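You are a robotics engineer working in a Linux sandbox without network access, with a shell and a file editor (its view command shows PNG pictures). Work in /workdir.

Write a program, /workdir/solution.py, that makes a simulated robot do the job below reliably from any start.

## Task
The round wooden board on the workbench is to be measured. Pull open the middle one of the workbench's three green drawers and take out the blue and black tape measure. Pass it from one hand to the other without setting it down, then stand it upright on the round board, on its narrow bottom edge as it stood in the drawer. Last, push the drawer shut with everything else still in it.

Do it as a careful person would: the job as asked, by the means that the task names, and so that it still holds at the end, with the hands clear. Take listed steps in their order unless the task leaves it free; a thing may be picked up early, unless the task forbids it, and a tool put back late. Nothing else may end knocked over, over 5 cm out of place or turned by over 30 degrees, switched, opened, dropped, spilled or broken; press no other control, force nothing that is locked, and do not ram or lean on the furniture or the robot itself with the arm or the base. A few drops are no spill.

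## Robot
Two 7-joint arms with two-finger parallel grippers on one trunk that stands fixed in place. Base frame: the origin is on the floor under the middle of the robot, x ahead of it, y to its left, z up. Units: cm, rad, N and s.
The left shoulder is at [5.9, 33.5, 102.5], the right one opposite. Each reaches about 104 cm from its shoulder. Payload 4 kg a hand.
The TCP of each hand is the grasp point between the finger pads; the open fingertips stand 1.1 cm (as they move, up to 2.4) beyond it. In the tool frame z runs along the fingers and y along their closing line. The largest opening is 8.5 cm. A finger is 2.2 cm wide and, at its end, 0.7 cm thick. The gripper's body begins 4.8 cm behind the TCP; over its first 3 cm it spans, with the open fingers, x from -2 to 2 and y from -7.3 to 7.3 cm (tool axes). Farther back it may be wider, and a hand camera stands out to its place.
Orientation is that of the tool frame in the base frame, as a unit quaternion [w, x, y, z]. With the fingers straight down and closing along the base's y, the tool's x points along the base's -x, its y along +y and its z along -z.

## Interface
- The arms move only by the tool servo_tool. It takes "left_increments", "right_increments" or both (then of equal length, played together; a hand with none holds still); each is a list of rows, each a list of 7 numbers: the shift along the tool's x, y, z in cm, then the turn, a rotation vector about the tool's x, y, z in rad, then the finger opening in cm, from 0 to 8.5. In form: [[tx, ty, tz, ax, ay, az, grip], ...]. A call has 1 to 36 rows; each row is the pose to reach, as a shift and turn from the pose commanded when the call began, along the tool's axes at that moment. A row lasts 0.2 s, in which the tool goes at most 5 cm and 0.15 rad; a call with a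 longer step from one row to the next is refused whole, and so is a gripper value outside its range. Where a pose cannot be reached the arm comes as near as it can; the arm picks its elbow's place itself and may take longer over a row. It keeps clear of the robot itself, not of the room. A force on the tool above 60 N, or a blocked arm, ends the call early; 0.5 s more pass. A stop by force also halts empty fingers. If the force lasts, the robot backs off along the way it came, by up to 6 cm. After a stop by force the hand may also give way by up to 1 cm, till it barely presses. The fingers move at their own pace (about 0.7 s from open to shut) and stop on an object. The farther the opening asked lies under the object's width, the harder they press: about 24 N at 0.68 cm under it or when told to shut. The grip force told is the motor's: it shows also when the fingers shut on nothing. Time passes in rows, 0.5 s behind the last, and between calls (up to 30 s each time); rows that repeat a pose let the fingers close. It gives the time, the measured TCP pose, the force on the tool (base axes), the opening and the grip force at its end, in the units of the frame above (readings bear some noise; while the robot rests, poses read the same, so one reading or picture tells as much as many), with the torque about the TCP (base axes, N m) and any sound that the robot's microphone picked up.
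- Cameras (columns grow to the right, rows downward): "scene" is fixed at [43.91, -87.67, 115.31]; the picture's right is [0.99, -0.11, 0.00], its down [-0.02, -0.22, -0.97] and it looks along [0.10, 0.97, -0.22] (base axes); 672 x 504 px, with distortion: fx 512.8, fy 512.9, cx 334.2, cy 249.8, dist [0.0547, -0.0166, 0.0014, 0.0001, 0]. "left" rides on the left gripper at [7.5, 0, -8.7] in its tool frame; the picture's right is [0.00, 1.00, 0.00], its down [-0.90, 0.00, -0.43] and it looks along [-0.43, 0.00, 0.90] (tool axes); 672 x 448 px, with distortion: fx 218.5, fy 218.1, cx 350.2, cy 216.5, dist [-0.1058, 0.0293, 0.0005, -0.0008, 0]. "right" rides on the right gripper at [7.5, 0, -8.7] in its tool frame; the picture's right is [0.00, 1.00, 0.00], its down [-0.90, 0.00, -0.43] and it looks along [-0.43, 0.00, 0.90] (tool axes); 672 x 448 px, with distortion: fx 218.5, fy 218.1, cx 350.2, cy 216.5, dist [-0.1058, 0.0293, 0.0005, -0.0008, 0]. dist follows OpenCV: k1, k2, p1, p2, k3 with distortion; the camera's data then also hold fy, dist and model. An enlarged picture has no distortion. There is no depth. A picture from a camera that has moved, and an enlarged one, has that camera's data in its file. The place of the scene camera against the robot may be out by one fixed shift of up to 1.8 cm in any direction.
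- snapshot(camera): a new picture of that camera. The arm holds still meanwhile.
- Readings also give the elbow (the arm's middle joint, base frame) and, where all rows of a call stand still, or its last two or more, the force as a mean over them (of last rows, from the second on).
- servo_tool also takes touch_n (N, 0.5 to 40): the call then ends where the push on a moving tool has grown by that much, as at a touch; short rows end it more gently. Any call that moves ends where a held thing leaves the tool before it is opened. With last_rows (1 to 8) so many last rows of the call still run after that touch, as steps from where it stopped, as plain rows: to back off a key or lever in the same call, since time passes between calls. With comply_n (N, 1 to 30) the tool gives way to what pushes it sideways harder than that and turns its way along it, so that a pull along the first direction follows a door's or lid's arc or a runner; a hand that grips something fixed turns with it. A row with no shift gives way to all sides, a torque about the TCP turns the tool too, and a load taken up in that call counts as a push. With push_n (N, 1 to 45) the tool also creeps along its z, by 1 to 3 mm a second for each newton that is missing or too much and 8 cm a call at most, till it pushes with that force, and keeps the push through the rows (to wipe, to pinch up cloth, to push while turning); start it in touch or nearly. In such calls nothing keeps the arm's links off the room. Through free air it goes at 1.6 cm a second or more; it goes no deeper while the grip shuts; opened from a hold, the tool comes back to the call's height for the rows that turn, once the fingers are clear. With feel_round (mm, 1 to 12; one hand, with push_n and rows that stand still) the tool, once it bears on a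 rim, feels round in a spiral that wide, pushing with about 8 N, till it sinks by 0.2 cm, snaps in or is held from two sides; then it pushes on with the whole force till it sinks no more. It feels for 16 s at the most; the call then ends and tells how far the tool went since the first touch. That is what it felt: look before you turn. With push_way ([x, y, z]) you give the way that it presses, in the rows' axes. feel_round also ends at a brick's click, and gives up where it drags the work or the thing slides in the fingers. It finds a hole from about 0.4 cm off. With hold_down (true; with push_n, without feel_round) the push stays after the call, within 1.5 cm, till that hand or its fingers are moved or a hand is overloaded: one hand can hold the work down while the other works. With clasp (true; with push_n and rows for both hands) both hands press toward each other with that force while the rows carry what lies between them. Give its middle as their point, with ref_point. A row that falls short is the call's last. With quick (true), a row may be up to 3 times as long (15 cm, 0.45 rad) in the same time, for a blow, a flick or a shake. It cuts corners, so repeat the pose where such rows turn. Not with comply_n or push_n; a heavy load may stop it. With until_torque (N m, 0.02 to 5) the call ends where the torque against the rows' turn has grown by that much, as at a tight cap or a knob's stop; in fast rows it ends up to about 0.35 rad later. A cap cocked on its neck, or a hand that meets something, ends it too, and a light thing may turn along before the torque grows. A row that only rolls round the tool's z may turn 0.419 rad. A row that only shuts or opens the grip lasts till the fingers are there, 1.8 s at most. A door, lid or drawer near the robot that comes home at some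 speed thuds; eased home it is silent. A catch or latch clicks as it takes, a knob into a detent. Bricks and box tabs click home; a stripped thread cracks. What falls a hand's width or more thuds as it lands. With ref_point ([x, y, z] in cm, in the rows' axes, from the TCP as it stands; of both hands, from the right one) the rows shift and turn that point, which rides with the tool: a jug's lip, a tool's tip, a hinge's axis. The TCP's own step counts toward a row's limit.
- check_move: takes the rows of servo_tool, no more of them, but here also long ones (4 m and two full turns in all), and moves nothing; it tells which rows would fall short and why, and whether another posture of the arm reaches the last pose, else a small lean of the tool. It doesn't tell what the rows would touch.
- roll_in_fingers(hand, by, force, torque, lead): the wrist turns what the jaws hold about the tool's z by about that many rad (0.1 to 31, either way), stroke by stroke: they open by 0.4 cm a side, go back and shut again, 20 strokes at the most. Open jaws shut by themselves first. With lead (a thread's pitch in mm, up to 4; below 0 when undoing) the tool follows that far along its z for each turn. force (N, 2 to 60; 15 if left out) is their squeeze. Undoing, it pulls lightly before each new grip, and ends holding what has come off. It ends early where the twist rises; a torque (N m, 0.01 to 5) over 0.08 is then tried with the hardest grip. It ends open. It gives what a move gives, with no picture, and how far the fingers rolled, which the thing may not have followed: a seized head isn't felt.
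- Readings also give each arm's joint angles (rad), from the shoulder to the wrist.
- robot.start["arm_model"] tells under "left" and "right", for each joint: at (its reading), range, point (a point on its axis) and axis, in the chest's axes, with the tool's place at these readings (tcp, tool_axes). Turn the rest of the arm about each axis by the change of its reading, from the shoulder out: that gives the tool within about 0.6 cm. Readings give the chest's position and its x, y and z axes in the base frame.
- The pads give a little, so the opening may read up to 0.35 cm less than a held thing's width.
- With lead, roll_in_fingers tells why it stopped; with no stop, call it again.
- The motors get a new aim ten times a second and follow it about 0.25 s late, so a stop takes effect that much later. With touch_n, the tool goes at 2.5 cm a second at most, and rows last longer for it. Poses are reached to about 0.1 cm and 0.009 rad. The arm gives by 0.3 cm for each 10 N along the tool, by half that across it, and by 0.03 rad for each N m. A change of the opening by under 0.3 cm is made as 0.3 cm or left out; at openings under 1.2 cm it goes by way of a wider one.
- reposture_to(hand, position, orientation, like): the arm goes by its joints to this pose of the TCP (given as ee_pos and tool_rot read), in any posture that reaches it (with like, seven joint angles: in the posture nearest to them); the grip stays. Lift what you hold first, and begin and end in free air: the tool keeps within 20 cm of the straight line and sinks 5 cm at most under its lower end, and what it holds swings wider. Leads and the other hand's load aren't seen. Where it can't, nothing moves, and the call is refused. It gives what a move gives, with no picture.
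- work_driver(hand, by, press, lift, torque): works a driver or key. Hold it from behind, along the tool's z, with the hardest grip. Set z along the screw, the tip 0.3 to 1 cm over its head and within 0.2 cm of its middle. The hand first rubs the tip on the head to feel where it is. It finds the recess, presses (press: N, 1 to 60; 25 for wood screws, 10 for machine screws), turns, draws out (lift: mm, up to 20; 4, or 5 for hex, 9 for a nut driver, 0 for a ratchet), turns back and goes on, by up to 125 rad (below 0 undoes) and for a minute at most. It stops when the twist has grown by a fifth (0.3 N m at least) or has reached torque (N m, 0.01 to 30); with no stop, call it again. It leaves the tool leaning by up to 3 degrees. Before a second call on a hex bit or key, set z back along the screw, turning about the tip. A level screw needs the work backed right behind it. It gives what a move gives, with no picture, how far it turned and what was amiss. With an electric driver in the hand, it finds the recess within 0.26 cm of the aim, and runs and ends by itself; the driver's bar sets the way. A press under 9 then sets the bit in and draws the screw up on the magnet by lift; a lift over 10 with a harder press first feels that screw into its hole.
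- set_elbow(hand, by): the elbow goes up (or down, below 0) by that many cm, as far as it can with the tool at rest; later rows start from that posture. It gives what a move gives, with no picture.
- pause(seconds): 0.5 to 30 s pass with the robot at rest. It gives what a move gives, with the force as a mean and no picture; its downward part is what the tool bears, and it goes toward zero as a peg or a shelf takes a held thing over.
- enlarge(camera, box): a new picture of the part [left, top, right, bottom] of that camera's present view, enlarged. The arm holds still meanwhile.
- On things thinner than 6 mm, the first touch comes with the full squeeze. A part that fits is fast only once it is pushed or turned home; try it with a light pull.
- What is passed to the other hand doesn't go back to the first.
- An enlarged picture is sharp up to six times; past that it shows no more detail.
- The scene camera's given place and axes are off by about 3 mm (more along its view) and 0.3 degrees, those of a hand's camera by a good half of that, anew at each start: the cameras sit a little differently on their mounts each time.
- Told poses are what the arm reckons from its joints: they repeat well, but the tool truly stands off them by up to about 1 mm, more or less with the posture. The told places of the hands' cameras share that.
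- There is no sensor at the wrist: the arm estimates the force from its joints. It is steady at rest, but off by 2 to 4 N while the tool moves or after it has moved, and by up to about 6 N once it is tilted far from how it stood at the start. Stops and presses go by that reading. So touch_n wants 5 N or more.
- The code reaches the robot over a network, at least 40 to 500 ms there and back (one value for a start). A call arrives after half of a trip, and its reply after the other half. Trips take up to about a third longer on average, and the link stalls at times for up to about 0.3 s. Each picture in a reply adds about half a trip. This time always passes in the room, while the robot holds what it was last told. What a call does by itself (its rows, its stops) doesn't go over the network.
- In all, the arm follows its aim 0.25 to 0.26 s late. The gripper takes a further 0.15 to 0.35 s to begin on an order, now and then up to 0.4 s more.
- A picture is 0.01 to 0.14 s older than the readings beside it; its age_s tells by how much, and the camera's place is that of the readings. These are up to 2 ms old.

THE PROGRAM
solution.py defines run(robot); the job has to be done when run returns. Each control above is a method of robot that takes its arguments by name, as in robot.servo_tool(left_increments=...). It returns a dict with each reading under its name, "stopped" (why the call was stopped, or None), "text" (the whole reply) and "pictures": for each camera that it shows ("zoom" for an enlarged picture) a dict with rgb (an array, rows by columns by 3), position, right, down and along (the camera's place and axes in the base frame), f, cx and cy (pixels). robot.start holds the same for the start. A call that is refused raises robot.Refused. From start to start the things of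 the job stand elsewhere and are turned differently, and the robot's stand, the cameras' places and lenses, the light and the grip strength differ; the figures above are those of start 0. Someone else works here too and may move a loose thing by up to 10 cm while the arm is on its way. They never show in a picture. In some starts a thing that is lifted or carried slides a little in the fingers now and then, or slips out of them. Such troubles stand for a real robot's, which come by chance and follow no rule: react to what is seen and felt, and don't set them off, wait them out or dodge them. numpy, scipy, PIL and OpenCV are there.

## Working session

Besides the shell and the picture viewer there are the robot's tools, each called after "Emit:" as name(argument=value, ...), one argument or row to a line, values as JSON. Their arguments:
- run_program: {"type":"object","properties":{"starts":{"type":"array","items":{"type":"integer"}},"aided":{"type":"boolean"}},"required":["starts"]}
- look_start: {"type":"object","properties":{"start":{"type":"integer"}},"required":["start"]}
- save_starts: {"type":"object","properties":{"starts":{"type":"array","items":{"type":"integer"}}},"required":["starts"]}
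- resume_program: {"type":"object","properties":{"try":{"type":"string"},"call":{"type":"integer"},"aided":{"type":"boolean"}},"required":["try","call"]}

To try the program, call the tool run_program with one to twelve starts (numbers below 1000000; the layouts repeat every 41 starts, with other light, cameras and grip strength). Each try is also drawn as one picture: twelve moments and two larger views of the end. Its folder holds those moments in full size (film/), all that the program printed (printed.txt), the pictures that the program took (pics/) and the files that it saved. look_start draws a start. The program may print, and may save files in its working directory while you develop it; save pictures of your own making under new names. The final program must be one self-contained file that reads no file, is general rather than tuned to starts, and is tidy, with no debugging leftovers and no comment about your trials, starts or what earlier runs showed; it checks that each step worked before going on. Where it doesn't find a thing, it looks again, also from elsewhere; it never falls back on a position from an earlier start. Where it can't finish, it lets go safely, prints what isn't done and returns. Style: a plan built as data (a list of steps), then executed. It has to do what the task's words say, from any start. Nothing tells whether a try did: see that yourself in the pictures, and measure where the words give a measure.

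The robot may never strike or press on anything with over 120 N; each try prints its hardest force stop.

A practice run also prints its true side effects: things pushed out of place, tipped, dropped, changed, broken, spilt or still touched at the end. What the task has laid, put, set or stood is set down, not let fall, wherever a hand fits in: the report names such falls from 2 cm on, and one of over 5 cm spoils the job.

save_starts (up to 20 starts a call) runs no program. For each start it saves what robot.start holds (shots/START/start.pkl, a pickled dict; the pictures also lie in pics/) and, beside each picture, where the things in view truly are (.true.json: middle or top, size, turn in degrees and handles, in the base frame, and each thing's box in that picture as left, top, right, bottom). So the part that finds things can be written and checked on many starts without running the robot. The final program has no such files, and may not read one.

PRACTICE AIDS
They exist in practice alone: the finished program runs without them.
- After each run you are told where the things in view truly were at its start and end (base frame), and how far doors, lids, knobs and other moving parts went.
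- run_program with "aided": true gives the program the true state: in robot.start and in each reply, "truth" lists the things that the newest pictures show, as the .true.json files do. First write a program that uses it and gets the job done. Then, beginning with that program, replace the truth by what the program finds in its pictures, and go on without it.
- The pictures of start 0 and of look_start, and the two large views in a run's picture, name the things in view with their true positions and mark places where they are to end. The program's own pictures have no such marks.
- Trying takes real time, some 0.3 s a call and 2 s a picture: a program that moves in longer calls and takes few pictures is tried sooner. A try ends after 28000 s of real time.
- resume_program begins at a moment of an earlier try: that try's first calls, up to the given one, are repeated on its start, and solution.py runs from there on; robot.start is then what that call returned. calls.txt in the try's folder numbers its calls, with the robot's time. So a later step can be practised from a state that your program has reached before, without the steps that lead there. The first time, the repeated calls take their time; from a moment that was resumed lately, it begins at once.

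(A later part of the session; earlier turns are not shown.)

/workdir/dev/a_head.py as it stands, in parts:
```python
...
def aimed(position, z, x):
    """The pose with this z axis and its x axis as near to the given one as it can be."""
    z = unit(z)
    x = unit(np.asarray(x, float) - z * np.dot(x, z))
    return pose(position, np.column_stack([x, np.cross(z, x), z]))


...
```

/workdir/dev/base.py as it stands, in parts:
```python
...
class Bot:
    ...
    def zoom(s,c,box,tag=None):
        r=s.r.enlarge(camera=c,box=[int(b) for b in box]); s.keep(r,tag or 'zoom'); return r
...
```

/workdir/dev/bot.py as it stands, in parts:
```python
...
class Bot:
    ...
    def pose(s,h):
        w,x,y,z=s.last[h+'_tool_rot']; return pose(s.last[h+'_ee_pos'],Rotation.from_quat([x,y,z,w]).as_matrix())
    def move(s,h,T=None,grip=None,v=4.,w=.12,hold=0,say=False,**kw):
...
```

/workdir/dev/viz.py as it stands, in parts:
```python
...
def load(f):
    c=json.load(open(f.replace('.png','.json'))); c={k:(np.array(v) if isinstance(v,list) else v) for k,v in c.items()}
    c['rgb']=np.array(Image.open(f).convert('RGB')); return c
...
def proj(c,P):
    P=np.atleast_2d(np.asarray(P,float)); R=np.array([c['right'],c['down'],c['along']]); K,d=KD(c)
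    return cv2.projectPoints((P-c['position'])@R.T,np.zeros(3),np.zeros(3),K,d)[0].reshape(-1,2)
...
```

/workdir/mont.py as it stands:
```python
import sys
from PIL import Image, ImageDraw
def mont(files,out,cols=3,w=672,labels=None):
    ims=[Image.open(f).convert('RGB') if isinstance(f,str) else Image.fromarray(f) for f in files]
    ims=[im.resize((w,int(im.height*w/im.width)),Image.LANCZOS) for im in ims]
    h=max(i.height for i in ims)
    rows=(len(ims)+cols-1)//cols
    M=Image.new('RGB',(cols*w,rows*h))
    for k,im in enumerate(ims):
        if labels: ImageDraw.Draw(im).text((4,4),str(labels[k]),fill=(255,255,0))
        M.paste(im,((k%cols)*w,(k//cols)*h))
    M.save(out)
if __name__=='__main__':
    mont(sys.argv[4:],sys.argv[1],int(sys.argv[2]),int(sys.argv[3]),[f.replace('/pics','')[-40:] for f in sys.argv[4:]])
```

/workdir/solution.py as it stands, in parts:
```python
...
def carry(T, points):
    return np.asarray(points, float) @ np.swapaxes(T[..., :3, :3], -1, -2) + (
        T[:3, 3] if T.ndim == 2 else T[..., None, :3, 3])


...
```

Emit:
resume_program(
  try="runs/008_start9",
  call=47,
  aided=true,
)

```text
start 9: the program ran to its end; ended at 134 s after 16 calls; force stops 0; side effects: tape is still touched; picture: runs/009_start9/film.png
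truly, at the start (base frame, cm): measuring drawer middle [81.9, -2.0, 71.5], slid to 0.0 (shut 0.0, open 32.0); cherry cheese board middle [93.6, -16.6, 86.0], turned 151.0 degrees
truly, at the end (base frame, cm): measuring drawer middle [56.0, -2.0, 71.5], slid to 25.93 (shut 0.0, open 32.0); tape measure middle [49.6, -8.1, 97.1], turned -102.0 degrees; cherry cheese board middle [93.6, -16.6, 86.0], turned 151.0 degrees; folding rule middle [55.6, -5.0, 70.3], turned 90.0 degrees; pencil middle [46.6, -7.0, 69.0], turned 95.0 degrees; ruler middle [62.1, -2.0, 68.7], turned 90.0 degrees; outside callipers middle [70.1, -2.6, 68.9], turned 90.0 degrees; calliper leg middle [73.5, -4.4, 68.9], turned to 0.0 degrees (shut 0.0, open 70.0)
truly, parts that move: measuring drawer slides from 0 (shut) to 320 (open) mm: 0 at the start, 0 to 259.4 on the way, 259.3 at the end; lathe parts drawer slides from 0 (shut) to 320 (open) mm: 0 at the start, 0 to 0 on the way, 0 at the end; timber cupboard door turns from 0 (shut) to 105 (open) degrees: 0 at the start, 0 to 0 on the way, 0 at the end; abrasives drawer slides from 0 (shut) to 320 (open) mm: 0 at the start, 0 to 0 on the way, 0 at the end; finishes cupboard door turns from 0 (shut) to 105 (open) degrees: 0 at the start, 0 to 0 on the way, 0 at the end; calliper leg turns from 0 (shut) to 70 (open) degrees: 0 at the start, 0 to 0 on the way, 0 at the end
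3.9, 100.6]}], [[-0.9401, -0.3408, 0.0039, 50.07], [-0.3408, 0.9402, 0.0007, -7.99], [-0.0039, -0.0007, -1.0, 99.98], [0.0, 0.0, 0.0, 1.0]]]
[55, [{"name": "tape measure", "centre": [49.9, -8.0, 97.3], "size": [7.2, 3.2, 6.7], "yaw": -125.0, "tilt": 0, "foot_top_z": [93.9, 100.7]}], [[-0.5769, -0.8168, -0.0018, 49.99], [-0.8168, 0.5769, -0.0009, -7.91], [0.0018, 0.0009, -1.0, 100.05], [0.0, 0.0, 0.0, 1.0]]]
MISS 0.21 0.231 None ['t: 130.4', 'right hand out of reach, approached as far as the arm can: row 5 (row 5: joint 6, 7 at its end (1 is at the shoulder); short by 0.2 cm and 0.122 rad)', "right joints allow a turn about the tool's z of: [6.283, 0.0]"]
[90, [{"name": "tape measure", "centre": [49.8, -8.1, 97.2], "size": [7.2, 3.2, 6.7], "yaw": -103.0, "tilt": 1, "foot_top_z": [93.8, 100.6]}], [[-0.2289, -0.9734, 0.0056, 49.8], [-0.9734, 0.2289, -0.0007, -8.02], [-0.0007, -0.0056, -1.0, 99.95], [0.0, 0.0, 0.0, 1.0]]]
MISS 0.28 0.57 None ['t: 131.6', 'right hand out of reach, approached as far as the arm can: row 1 (row 1: joint 6, 7 at its end (1 is at the shoulder); short by 0.1 cm and 0.105 rad)', "right joints allow a turn about the tool's z of: [6.283, 0.0]"]
[110, [{"name": "tape measure", "centre": [49.7, -8.1, 97.1], "size": [7.2, 3.2, 6.7], "yaw": -102.0, "tilt": 1, "foot_top_z": [93.8, 100.5]}], [[-0.2192, -0.9757, 0.0056, 49.74], [-0.9757, 0.2192, -0.0006, -8.01], [-0.0006, -0.0056, -1.0, 99.91], [0.0, 0.0, 0.0, 1.0]]]
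MISS 0.44 1.355 None ['t: 132.8', 'right hand out of reach, approached as far as the arm can: row 1 (row 1: joint 6, 7 at its end (1 is at the shoulder); short by 0.1 cm and 0.105 rad)', "right joints allow a turn about the tool's z of: [6.283, 0.0]"]
[155, [{"name": "tape measure", "centre": [49.6, -8.1, 97.2], "size": [7.2, 3.2, 6.7], "yaw": -102.0, "tilt": 1, "foot_top_z": [93.8, 100.5]}], [[-0.2192, -0.9757, 0.0056, 49.57], [-0.9757, 0.2192, -0.0006, -8.01], [-0.0006, -0.0056, -1.0, 99.91], [0.0, 0.0, 0.0, 1.0]]]
MISS 0.48 2.132 None ['t: 134.0', 'right hand out of reach, approached as far as the arm can: row 1 (row 1: joint 6, 7 at its end (1 is at the shoulder); short by 0.1 cm and 0.122 rad)', "right joints allow a turn about the tool's z of: [6.283, 0.0]"]
[200, [{"name": "tape measure", "centre": [49.6, -8.1, 97.1], "size": [7.2, 3.2, 6.7], "yaw": -102.0, "tilt": 1, "foot_top_z": [93.7, 100.5]}], [[-0.2109, -0.9775, 0.009, 49.54], [-0.9775, 0.211, 0.0047, -8.03], [-0.0065, -0.0078, -0.9999, 99.87], [0.0, 0.0, 0.0, 1.0]]]
```

```bash
cd /workdir; grep swing runs/009_start9/printed.txt; python3 mont.py m.png 3 640 $(ls runs/009_start9/pics/*zoom.png | head -3) runs/008_start9/pics/0[45]*_right.png; python3 -c "
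from PIL import Image; import glob
print([Image.open(f).size for f in glob.glob('runs/009_start9/pics/*zoom.png')])"; cat $(ls runs/009_start9/pics/*zoom.json | head -1)
```

```text
swing [ 0.29  0.11  0.09  0.16 -0.15 -0.47 -1.73] [-0. -0. -0.  0. -0. -0.  0.] 5.8
swing [ 0.29  0.11  0.09  0.16 -0.15 -0.47 -1.73] [-0.    0.01 -0.01  0.    0.03 -0.   -0.04] 5.8
swing [ 0.29  0.11  0.09  0.16 -0.15 -0.47 -1.73] [-0.    0.   -0.01  0.    0.05 -0.01 -0.06] 5.7
[(672, 448), (672, 448), (672, 448), (672, 448), (672, 448), (672, 448)]
{"position": [42.19, 14.47, 101.25], "right": [0.9466, 0.3184, 0.0524], "down": [-0.003, -0.1537, 0.9881], "along": [0.3226, -0.9355, -0.1446], "f": 679.8, "cx": 336.2, "cy": 278.0, "age_s": 0.056}Traceback (most recent call last):
  File "/workdir/mont.py", line 14, in <module>
    mont(sys.argv[4:],sys.argv[1],int(sys.argv[2]),int(sys.argv[3]),[f.replace('/pics','')[-40:] for f in sys.argv[4:]])
    ~~~~^^^^^^^^^^^^^^^^^^^^^^^^^^^^^^^^^^^^^^^^^^^^^^^^^^^^^^^^^^^^^^^^^^^^^^^^^^^^^^^^^^^^^^^^^^^^^^^^^^^^^^^^^^^^^^^^
  File "/workdir/mont.py", line 4, in mont
    ims=[Image.open(f).convert('RGB') if isinstance(f,str) else Image.fromarray(f) for f in files]
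         ~~~~~~~~~~^^^
    fp = builtins.open(filename, "rb")
FileNotFoundError: [Errno 2] No such file or directory: 'runs/008_start9/pics/0[45]*_right.png'
```

View /workdir/m.png

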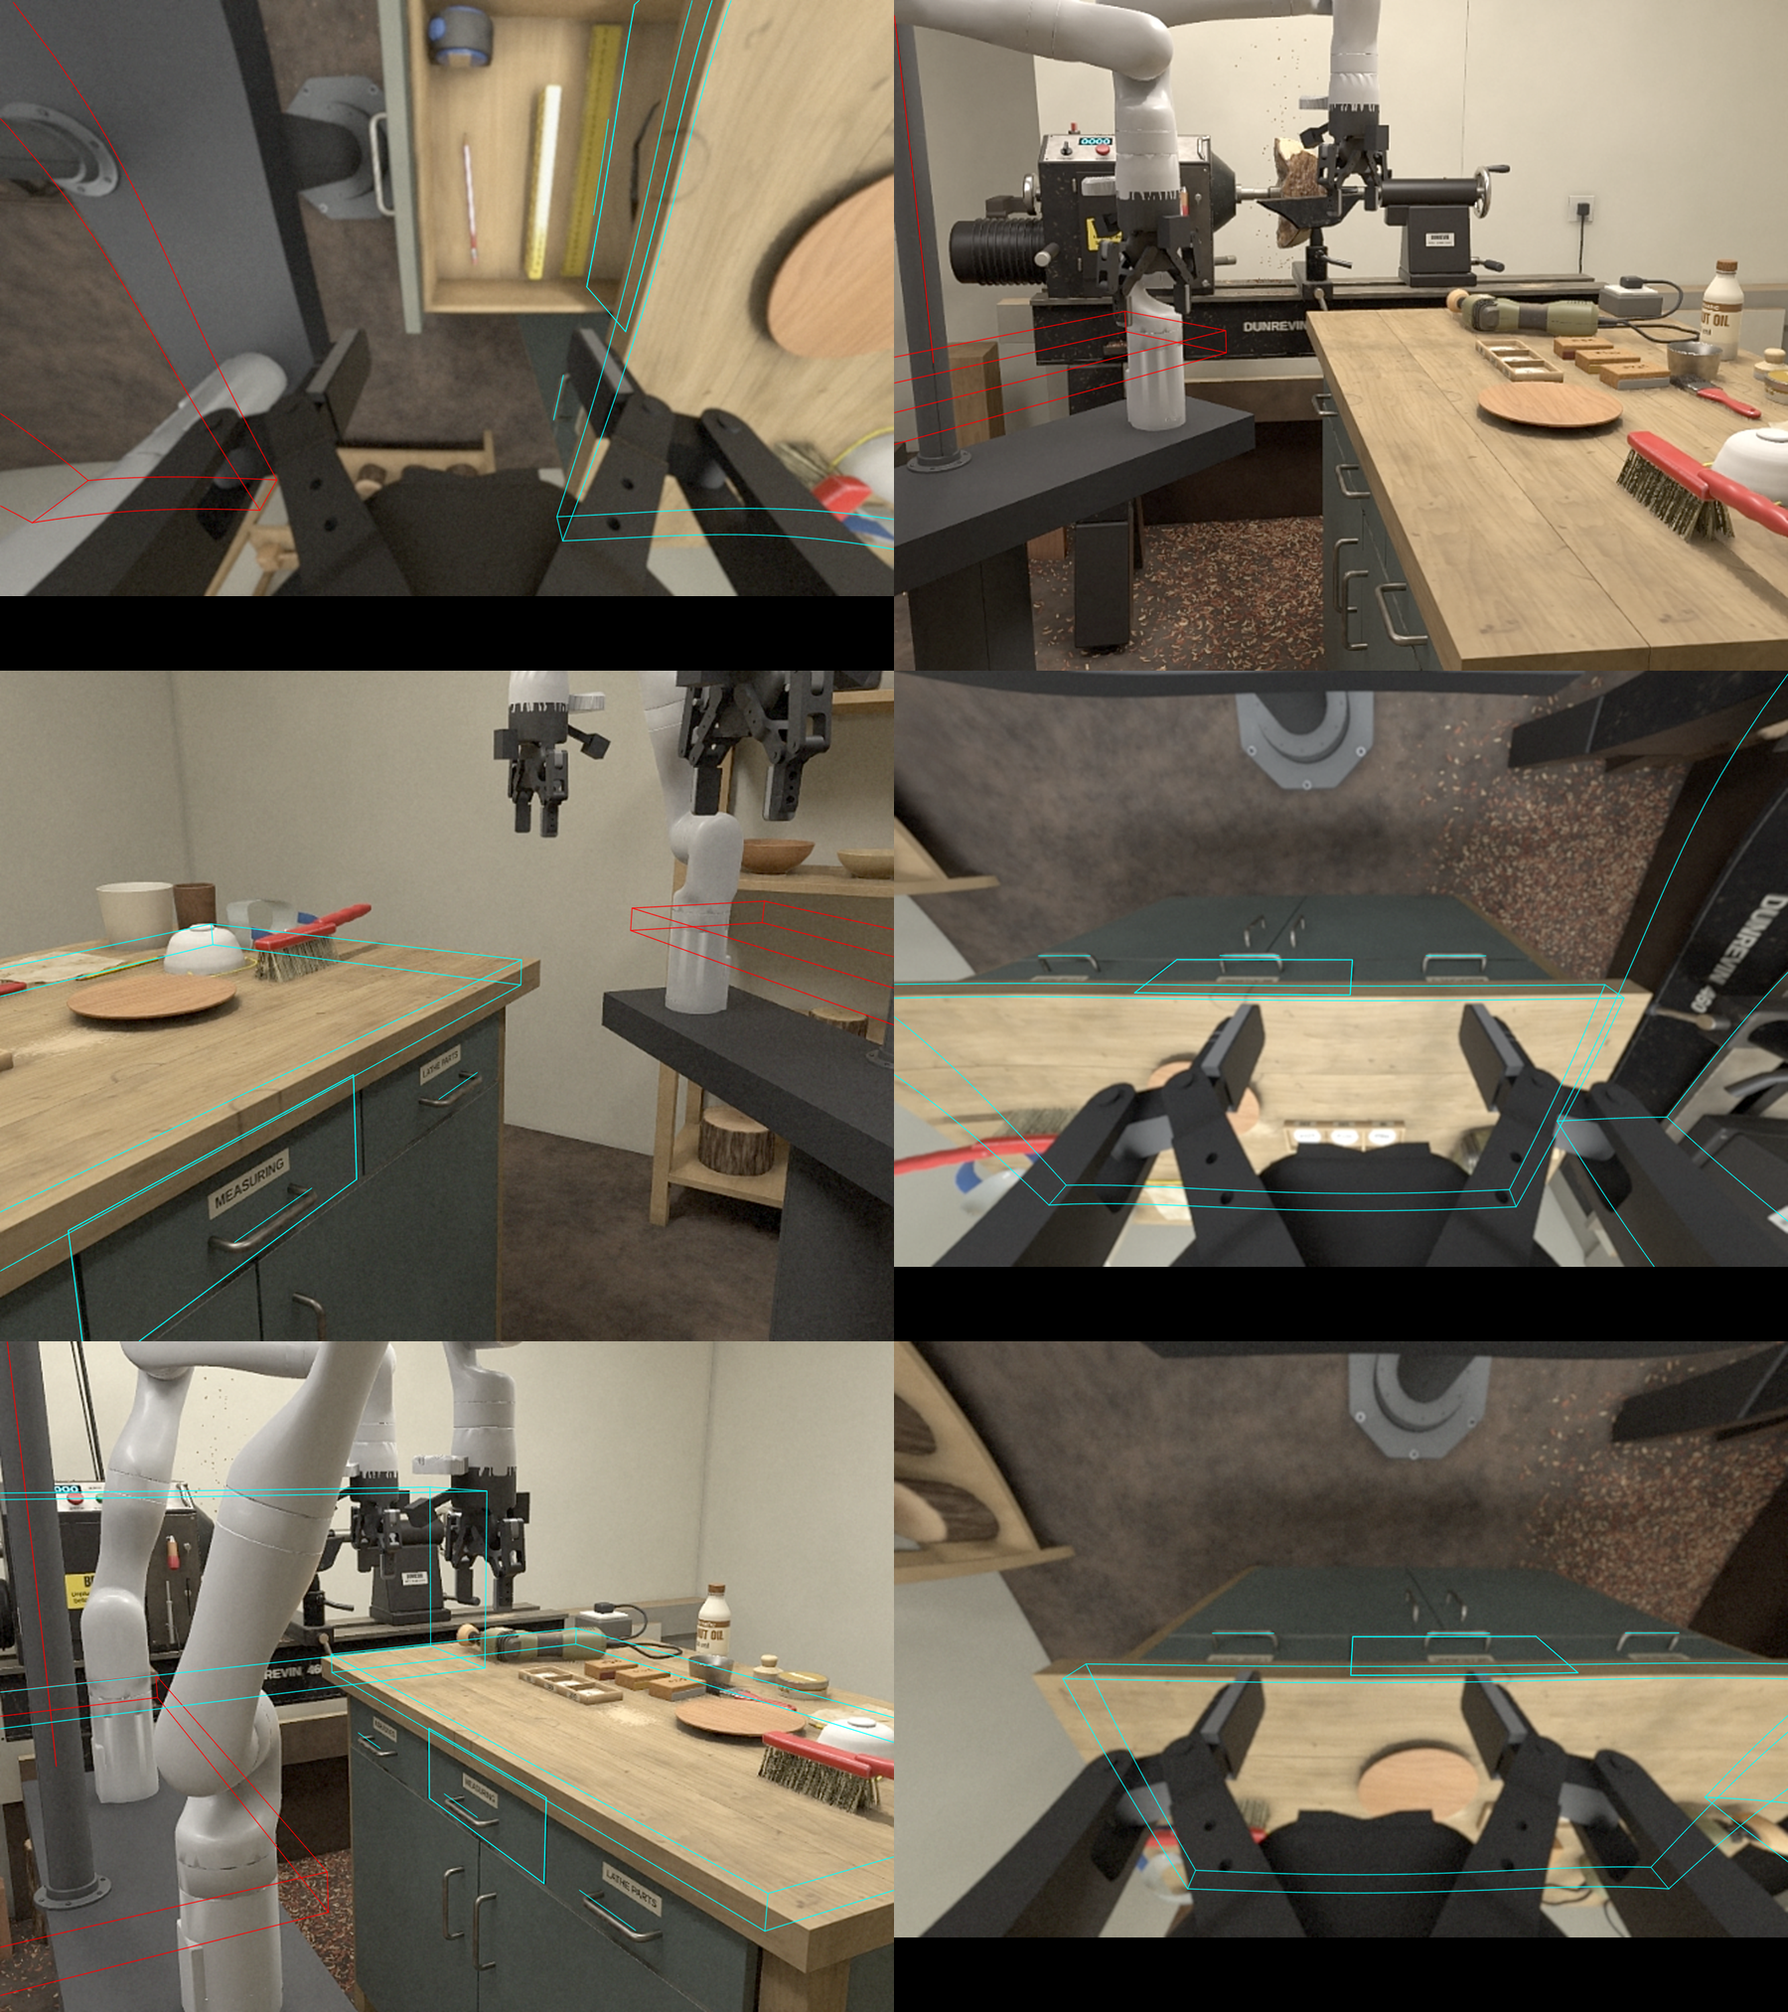

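```bash
cd /workdir; rm m.png; python3 mont.py m.png 2 672 $(ls runs/009_start9/pics/*zoom.png | head -3) $(ls runs/008_start9/pics/*_right.png | tail -1)
```

```text
(no output)
```

View /workdir/m.png

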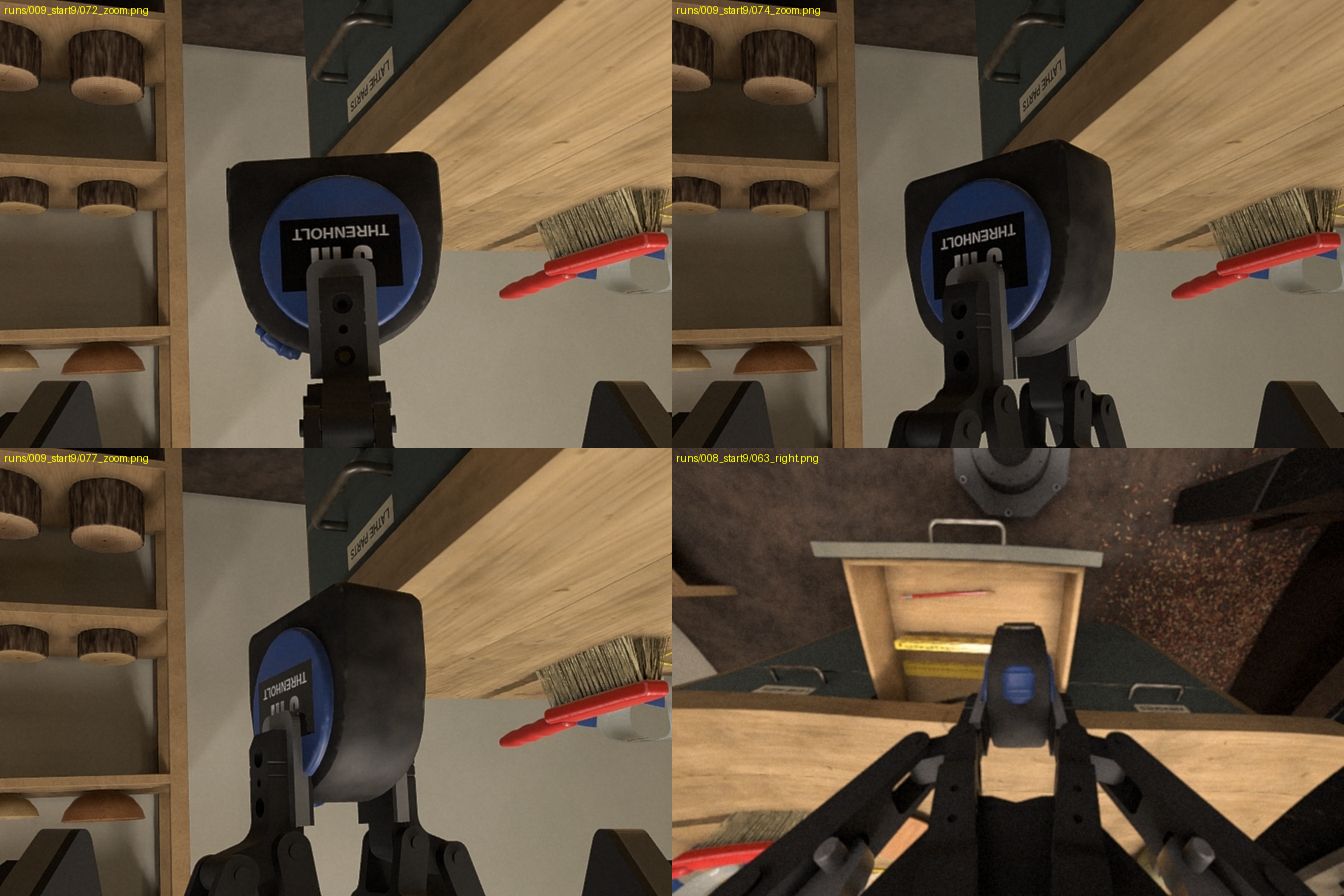

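```bash
cd /workdir; cat > t.py <<'E'
import sys,json; sys.path.insert(0,'dev')
from viz import *
from mont import mont
from solution import pose,carry
L=[json.loads(l) for l in open('runs/009_start9/printed.txt') if l.startswith('[')]
fs=sorted(glob.glob('runs/009_start9/pics/*zoom.png'))
def rect(c,T,ax,off,lo=(-5,-5),hi=(5,7),k=70):
    a=np.arange(lo[0],hi[0],1/k); b=np.arange(lo[1],hi[1],1/k); A,B=np.meshgrid(a,b)
    P=np.zeros(A.shape+(3,)); P[...,ax]=A; P[...,2]=B; P[...,1-ax]=off
    px=proj(c,carry(T,P.reshape(-1,3))).reshape(A.shape+(2,)).astype(np.float32)
    im=cv2.remap((255*(c['rgb']/255.)**0.55).astype(np.uint8),px[...,0],px[...,1],cv2.INTER_CUBIC)
    for x in range(lo[0],hi[0]): 
        cv2.line(im,(int((x-lo[0])*k),0),(int((x-lo[0])*k),9999),(0,160,0) if x else (255,0,0),1); cv2.putText(im,str(x),(int((x-lo[0])*k)+2,12),0,.45,(255,255,0))
    for y in range(lo[1],hi[1]): 
        cv2.line(im,(0,int((y-lo[1])*k)),(9999,int((y-lo[1])*k)),(0,160,0) if y else (255,0,0),1); cv2.putText(im,str(y),(2,int((y-lo[1])*k)+12),0,.45,(255,255,0))
    return im
print(L[0][1],L[2][1])
mont([rect(load(fs[0]),np.array(L[0][2]),0,1.4),rect(load(fs[2]),np.array(L[2][2]),1,-1.1,(-4,-5),(6,7))],'m.png',2,700)
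E
python3 t.py
```

```text
[{'name': 'tape measure', 'centre': [50.0, -8.1, 97.3], 'size': [7.2, 3.2, 6.7], 'yaw': -160.0, 'tilt': 0, 'foot_top_z': [93.9, 100.6]}] [{'name': 'tape measure', 'centre': [49.8, -8.1, 97.2], 'size': [7.2, 3.2, 6.7], 'yaw': -103.0, 'tilt': 1, 'foot_top_z': [93.8, 100.6]}]
```

View /workdir/m.png

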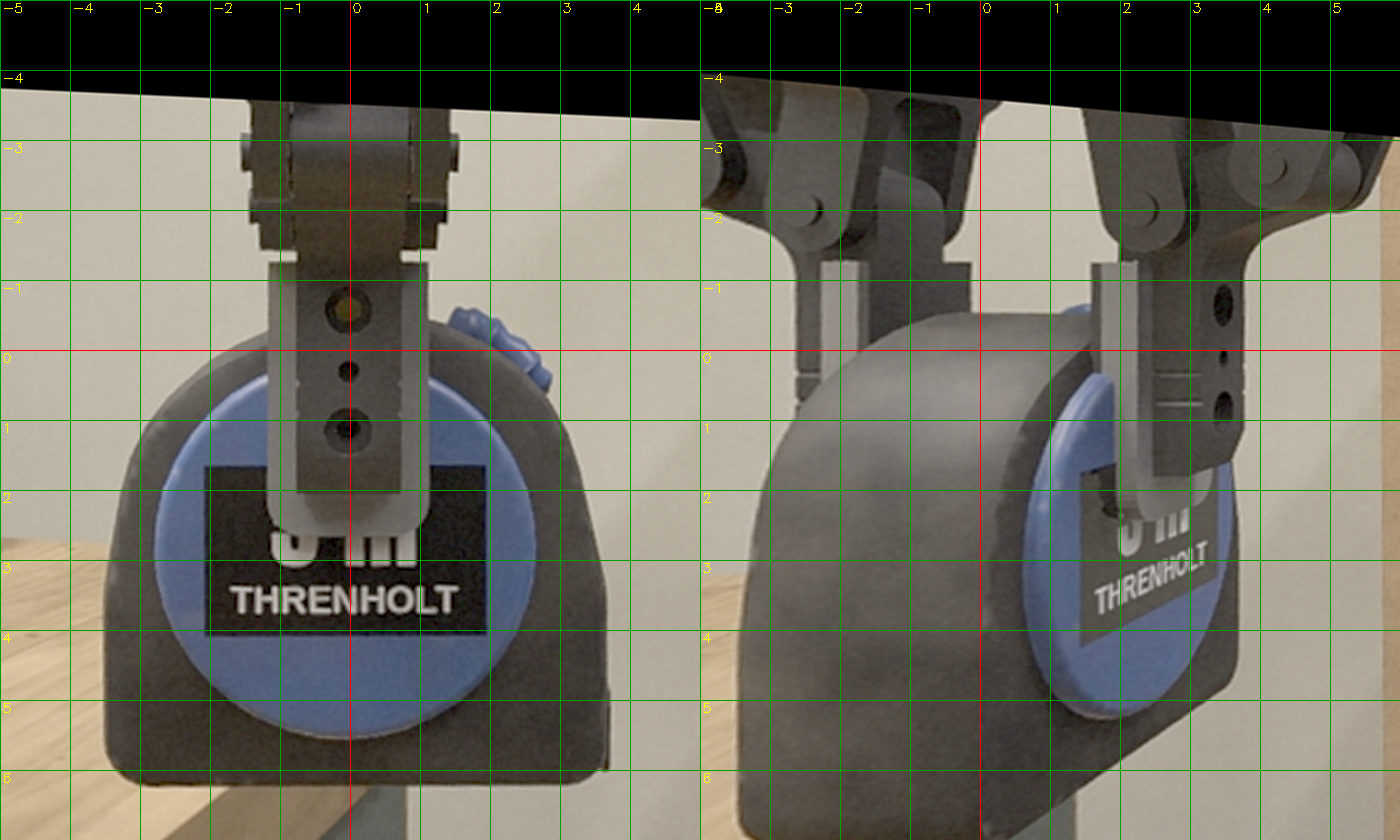

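```bash
cd /workdir && cat > dev/e2.py <<'E'
def run(robot):
    b=Bot(robot); b.grip['right']=0
    D=lambda p:aimed(p,-Z,-X)
    H2=np.array([35.36,-2,0])
    def probe(name,p,d,L,F=D):
        p=np.array(p)+H2
        b.move('right',F(p),hold=1)
        r=b.move('right',F(p+d*L),v=0.12,touch_n=5)
        print(name,np.round(b.pose('right')[:3,3]-H2,2),bool(r['stopped']))
        b.move('right',F(p))
    b.move('right',D(H2+[15.5,-13,84]))
    for z,v in ((79.3,-14),(78.5,-14),(77.5,-13.3),(76.5,-12.8),(75.5,-12),(74.8,-11.5),(73.8,-11)):
        probe('side',[15.5,v,z],-Y,3.5)
    b.move('right',D(H2+[15.5,-5,86]))
    b.move('right',D(H2+[9,0,86]))
    probe('front low',[8.6,0,78.5],-X,3)
    b.move('right',D(H2+[9,0,82]))
    probe('front high',[7.6,0,81.3],-X,3)
    b.move('right',D(H2+[0,0,92]));b.move('right',D(H2+[0,10,92]))
    probe('panel face',[1.2,10,81.3],X,3)
    b.move('right',D(H2+[1.2,10,92])); b.move('right',D(H2+[23,0,92]))
    probe('bench edge',[23.5,0,86.2],X,4)
E
cat dev/a_head.py dev/bot.py dev/e2.py > solution.py
```

```text
(no output)
```

Emit:
resume_program(
  try="runs/008_start9",
  call=12,
)

```text
start 9: the program ran to its end; ended at 116 s after 41 calls; force stops 0; side effects: none; picture: runs/010_start9/film.png
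truly, at the start (base frame, cm): measuring drawer middle [81.9, -2.0, 71.5], slid to 0.0 (shut 0.0, open 32.0); cherry cheese board middle [93.6, -16.6, 86.0], turned 151.0 degrees
truly, at the end (base frame, cm): 
truly, parts that move: measuring drawer slides from 0 (shut) to 320 (open) mm: 0 at the start, 0 to 259.4 on the way, 259.3 at the end; lathe parts drawer slides from 0 (shut) to 320 (open) mm: 0 at the start, 0 to 0 on the way, 0 at the end; timber cupboard door turns from 0 (shut) to 105 (open) degrees: 0 at the start, 0 to 0 on the way, 0 at the end
side [ 15.54 -15.43  79.31] True
side [ 15.5  -14.82  78.52] True
side [ 15.56 -14.79  77.46] True
side [ 15.51 -14.73  76.51] True
side [ 15.51 -14.3   75.64] True
side [ 15.51 -12.99  74.88] True
side [ 15.5  -12.17  73.9 ] True
front low [ 7.28  0.08 78.52] True
front high [ 6.27  0.   81.31] True
panel face [ 2.26 10.03 81.29] True
bench edge [2.553e+01 4.000e-02 8.620e+01] True
```

```bash
cd /workdir; cat > t.py <<'E'
import sys,json; sys.path.insert(0,'dev')
from viz import *
from mont import mont
from solution import pose,carry,aimed,X,Y,Z
def rect(c,T,ax,off,lo=(-5,-5),hi=(5,7),k=36):
    a=np.arange(lo[0],hi[0],1/k); b=np.arange(lo[1],hi[1],1/k); A,B=np.meshgrid(a,b)
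    P=np.zeros(A.shape+(3,)); P[...,ax]=A; P[...,2]=B; P[...,1-ax]=off
    px=proj(c,carry(T,P.reshape(-1,3))).reshape(A.shape+(2,)).astype(np.float32)
    im=cv2.remap((255*(c['rgb']/255.)**0.45).astype(np.uint8),px[...,0],px[...,1],cv2.INTER_CUBIC)
    for x in range(lo[0],hi[0],2): 
        cv2.line(im,(int((x-lo[0])*k),0),(int((x-lo[0])*k),9999),(0,160,0) if x else (255,0,0),1); cv2.putText(im,str(x),(int((x-lo[0])*k)+2,12),0,.45,(255,0,0))
    for y in range(lo[1],hi[1],2): 
        cv2.line(im,(0,int((y-lo[1])*k)),(9999,int((y-lo[1])*k)),(0,160,0) if y else (255,0,0),1); cv2.putText(im,str(y),(2,int((y-lo[1])*k)+12),0,.45,(255,0,0))
    return im
d='runs/004_start0/pics/'
mont([rect(load(d+'001_zoom.png'),aimed([41.98,-18.84,108],-Z,-X),0,0,(-8,-20),(12,2)),rect(load(d+'006_zoom.png'),aimed([40,-15,100],-Z,Y),1,0,(-10,-20),(10,2))],'m.png',2,720)
E
python3 t.py
```

```text
(no output)
```

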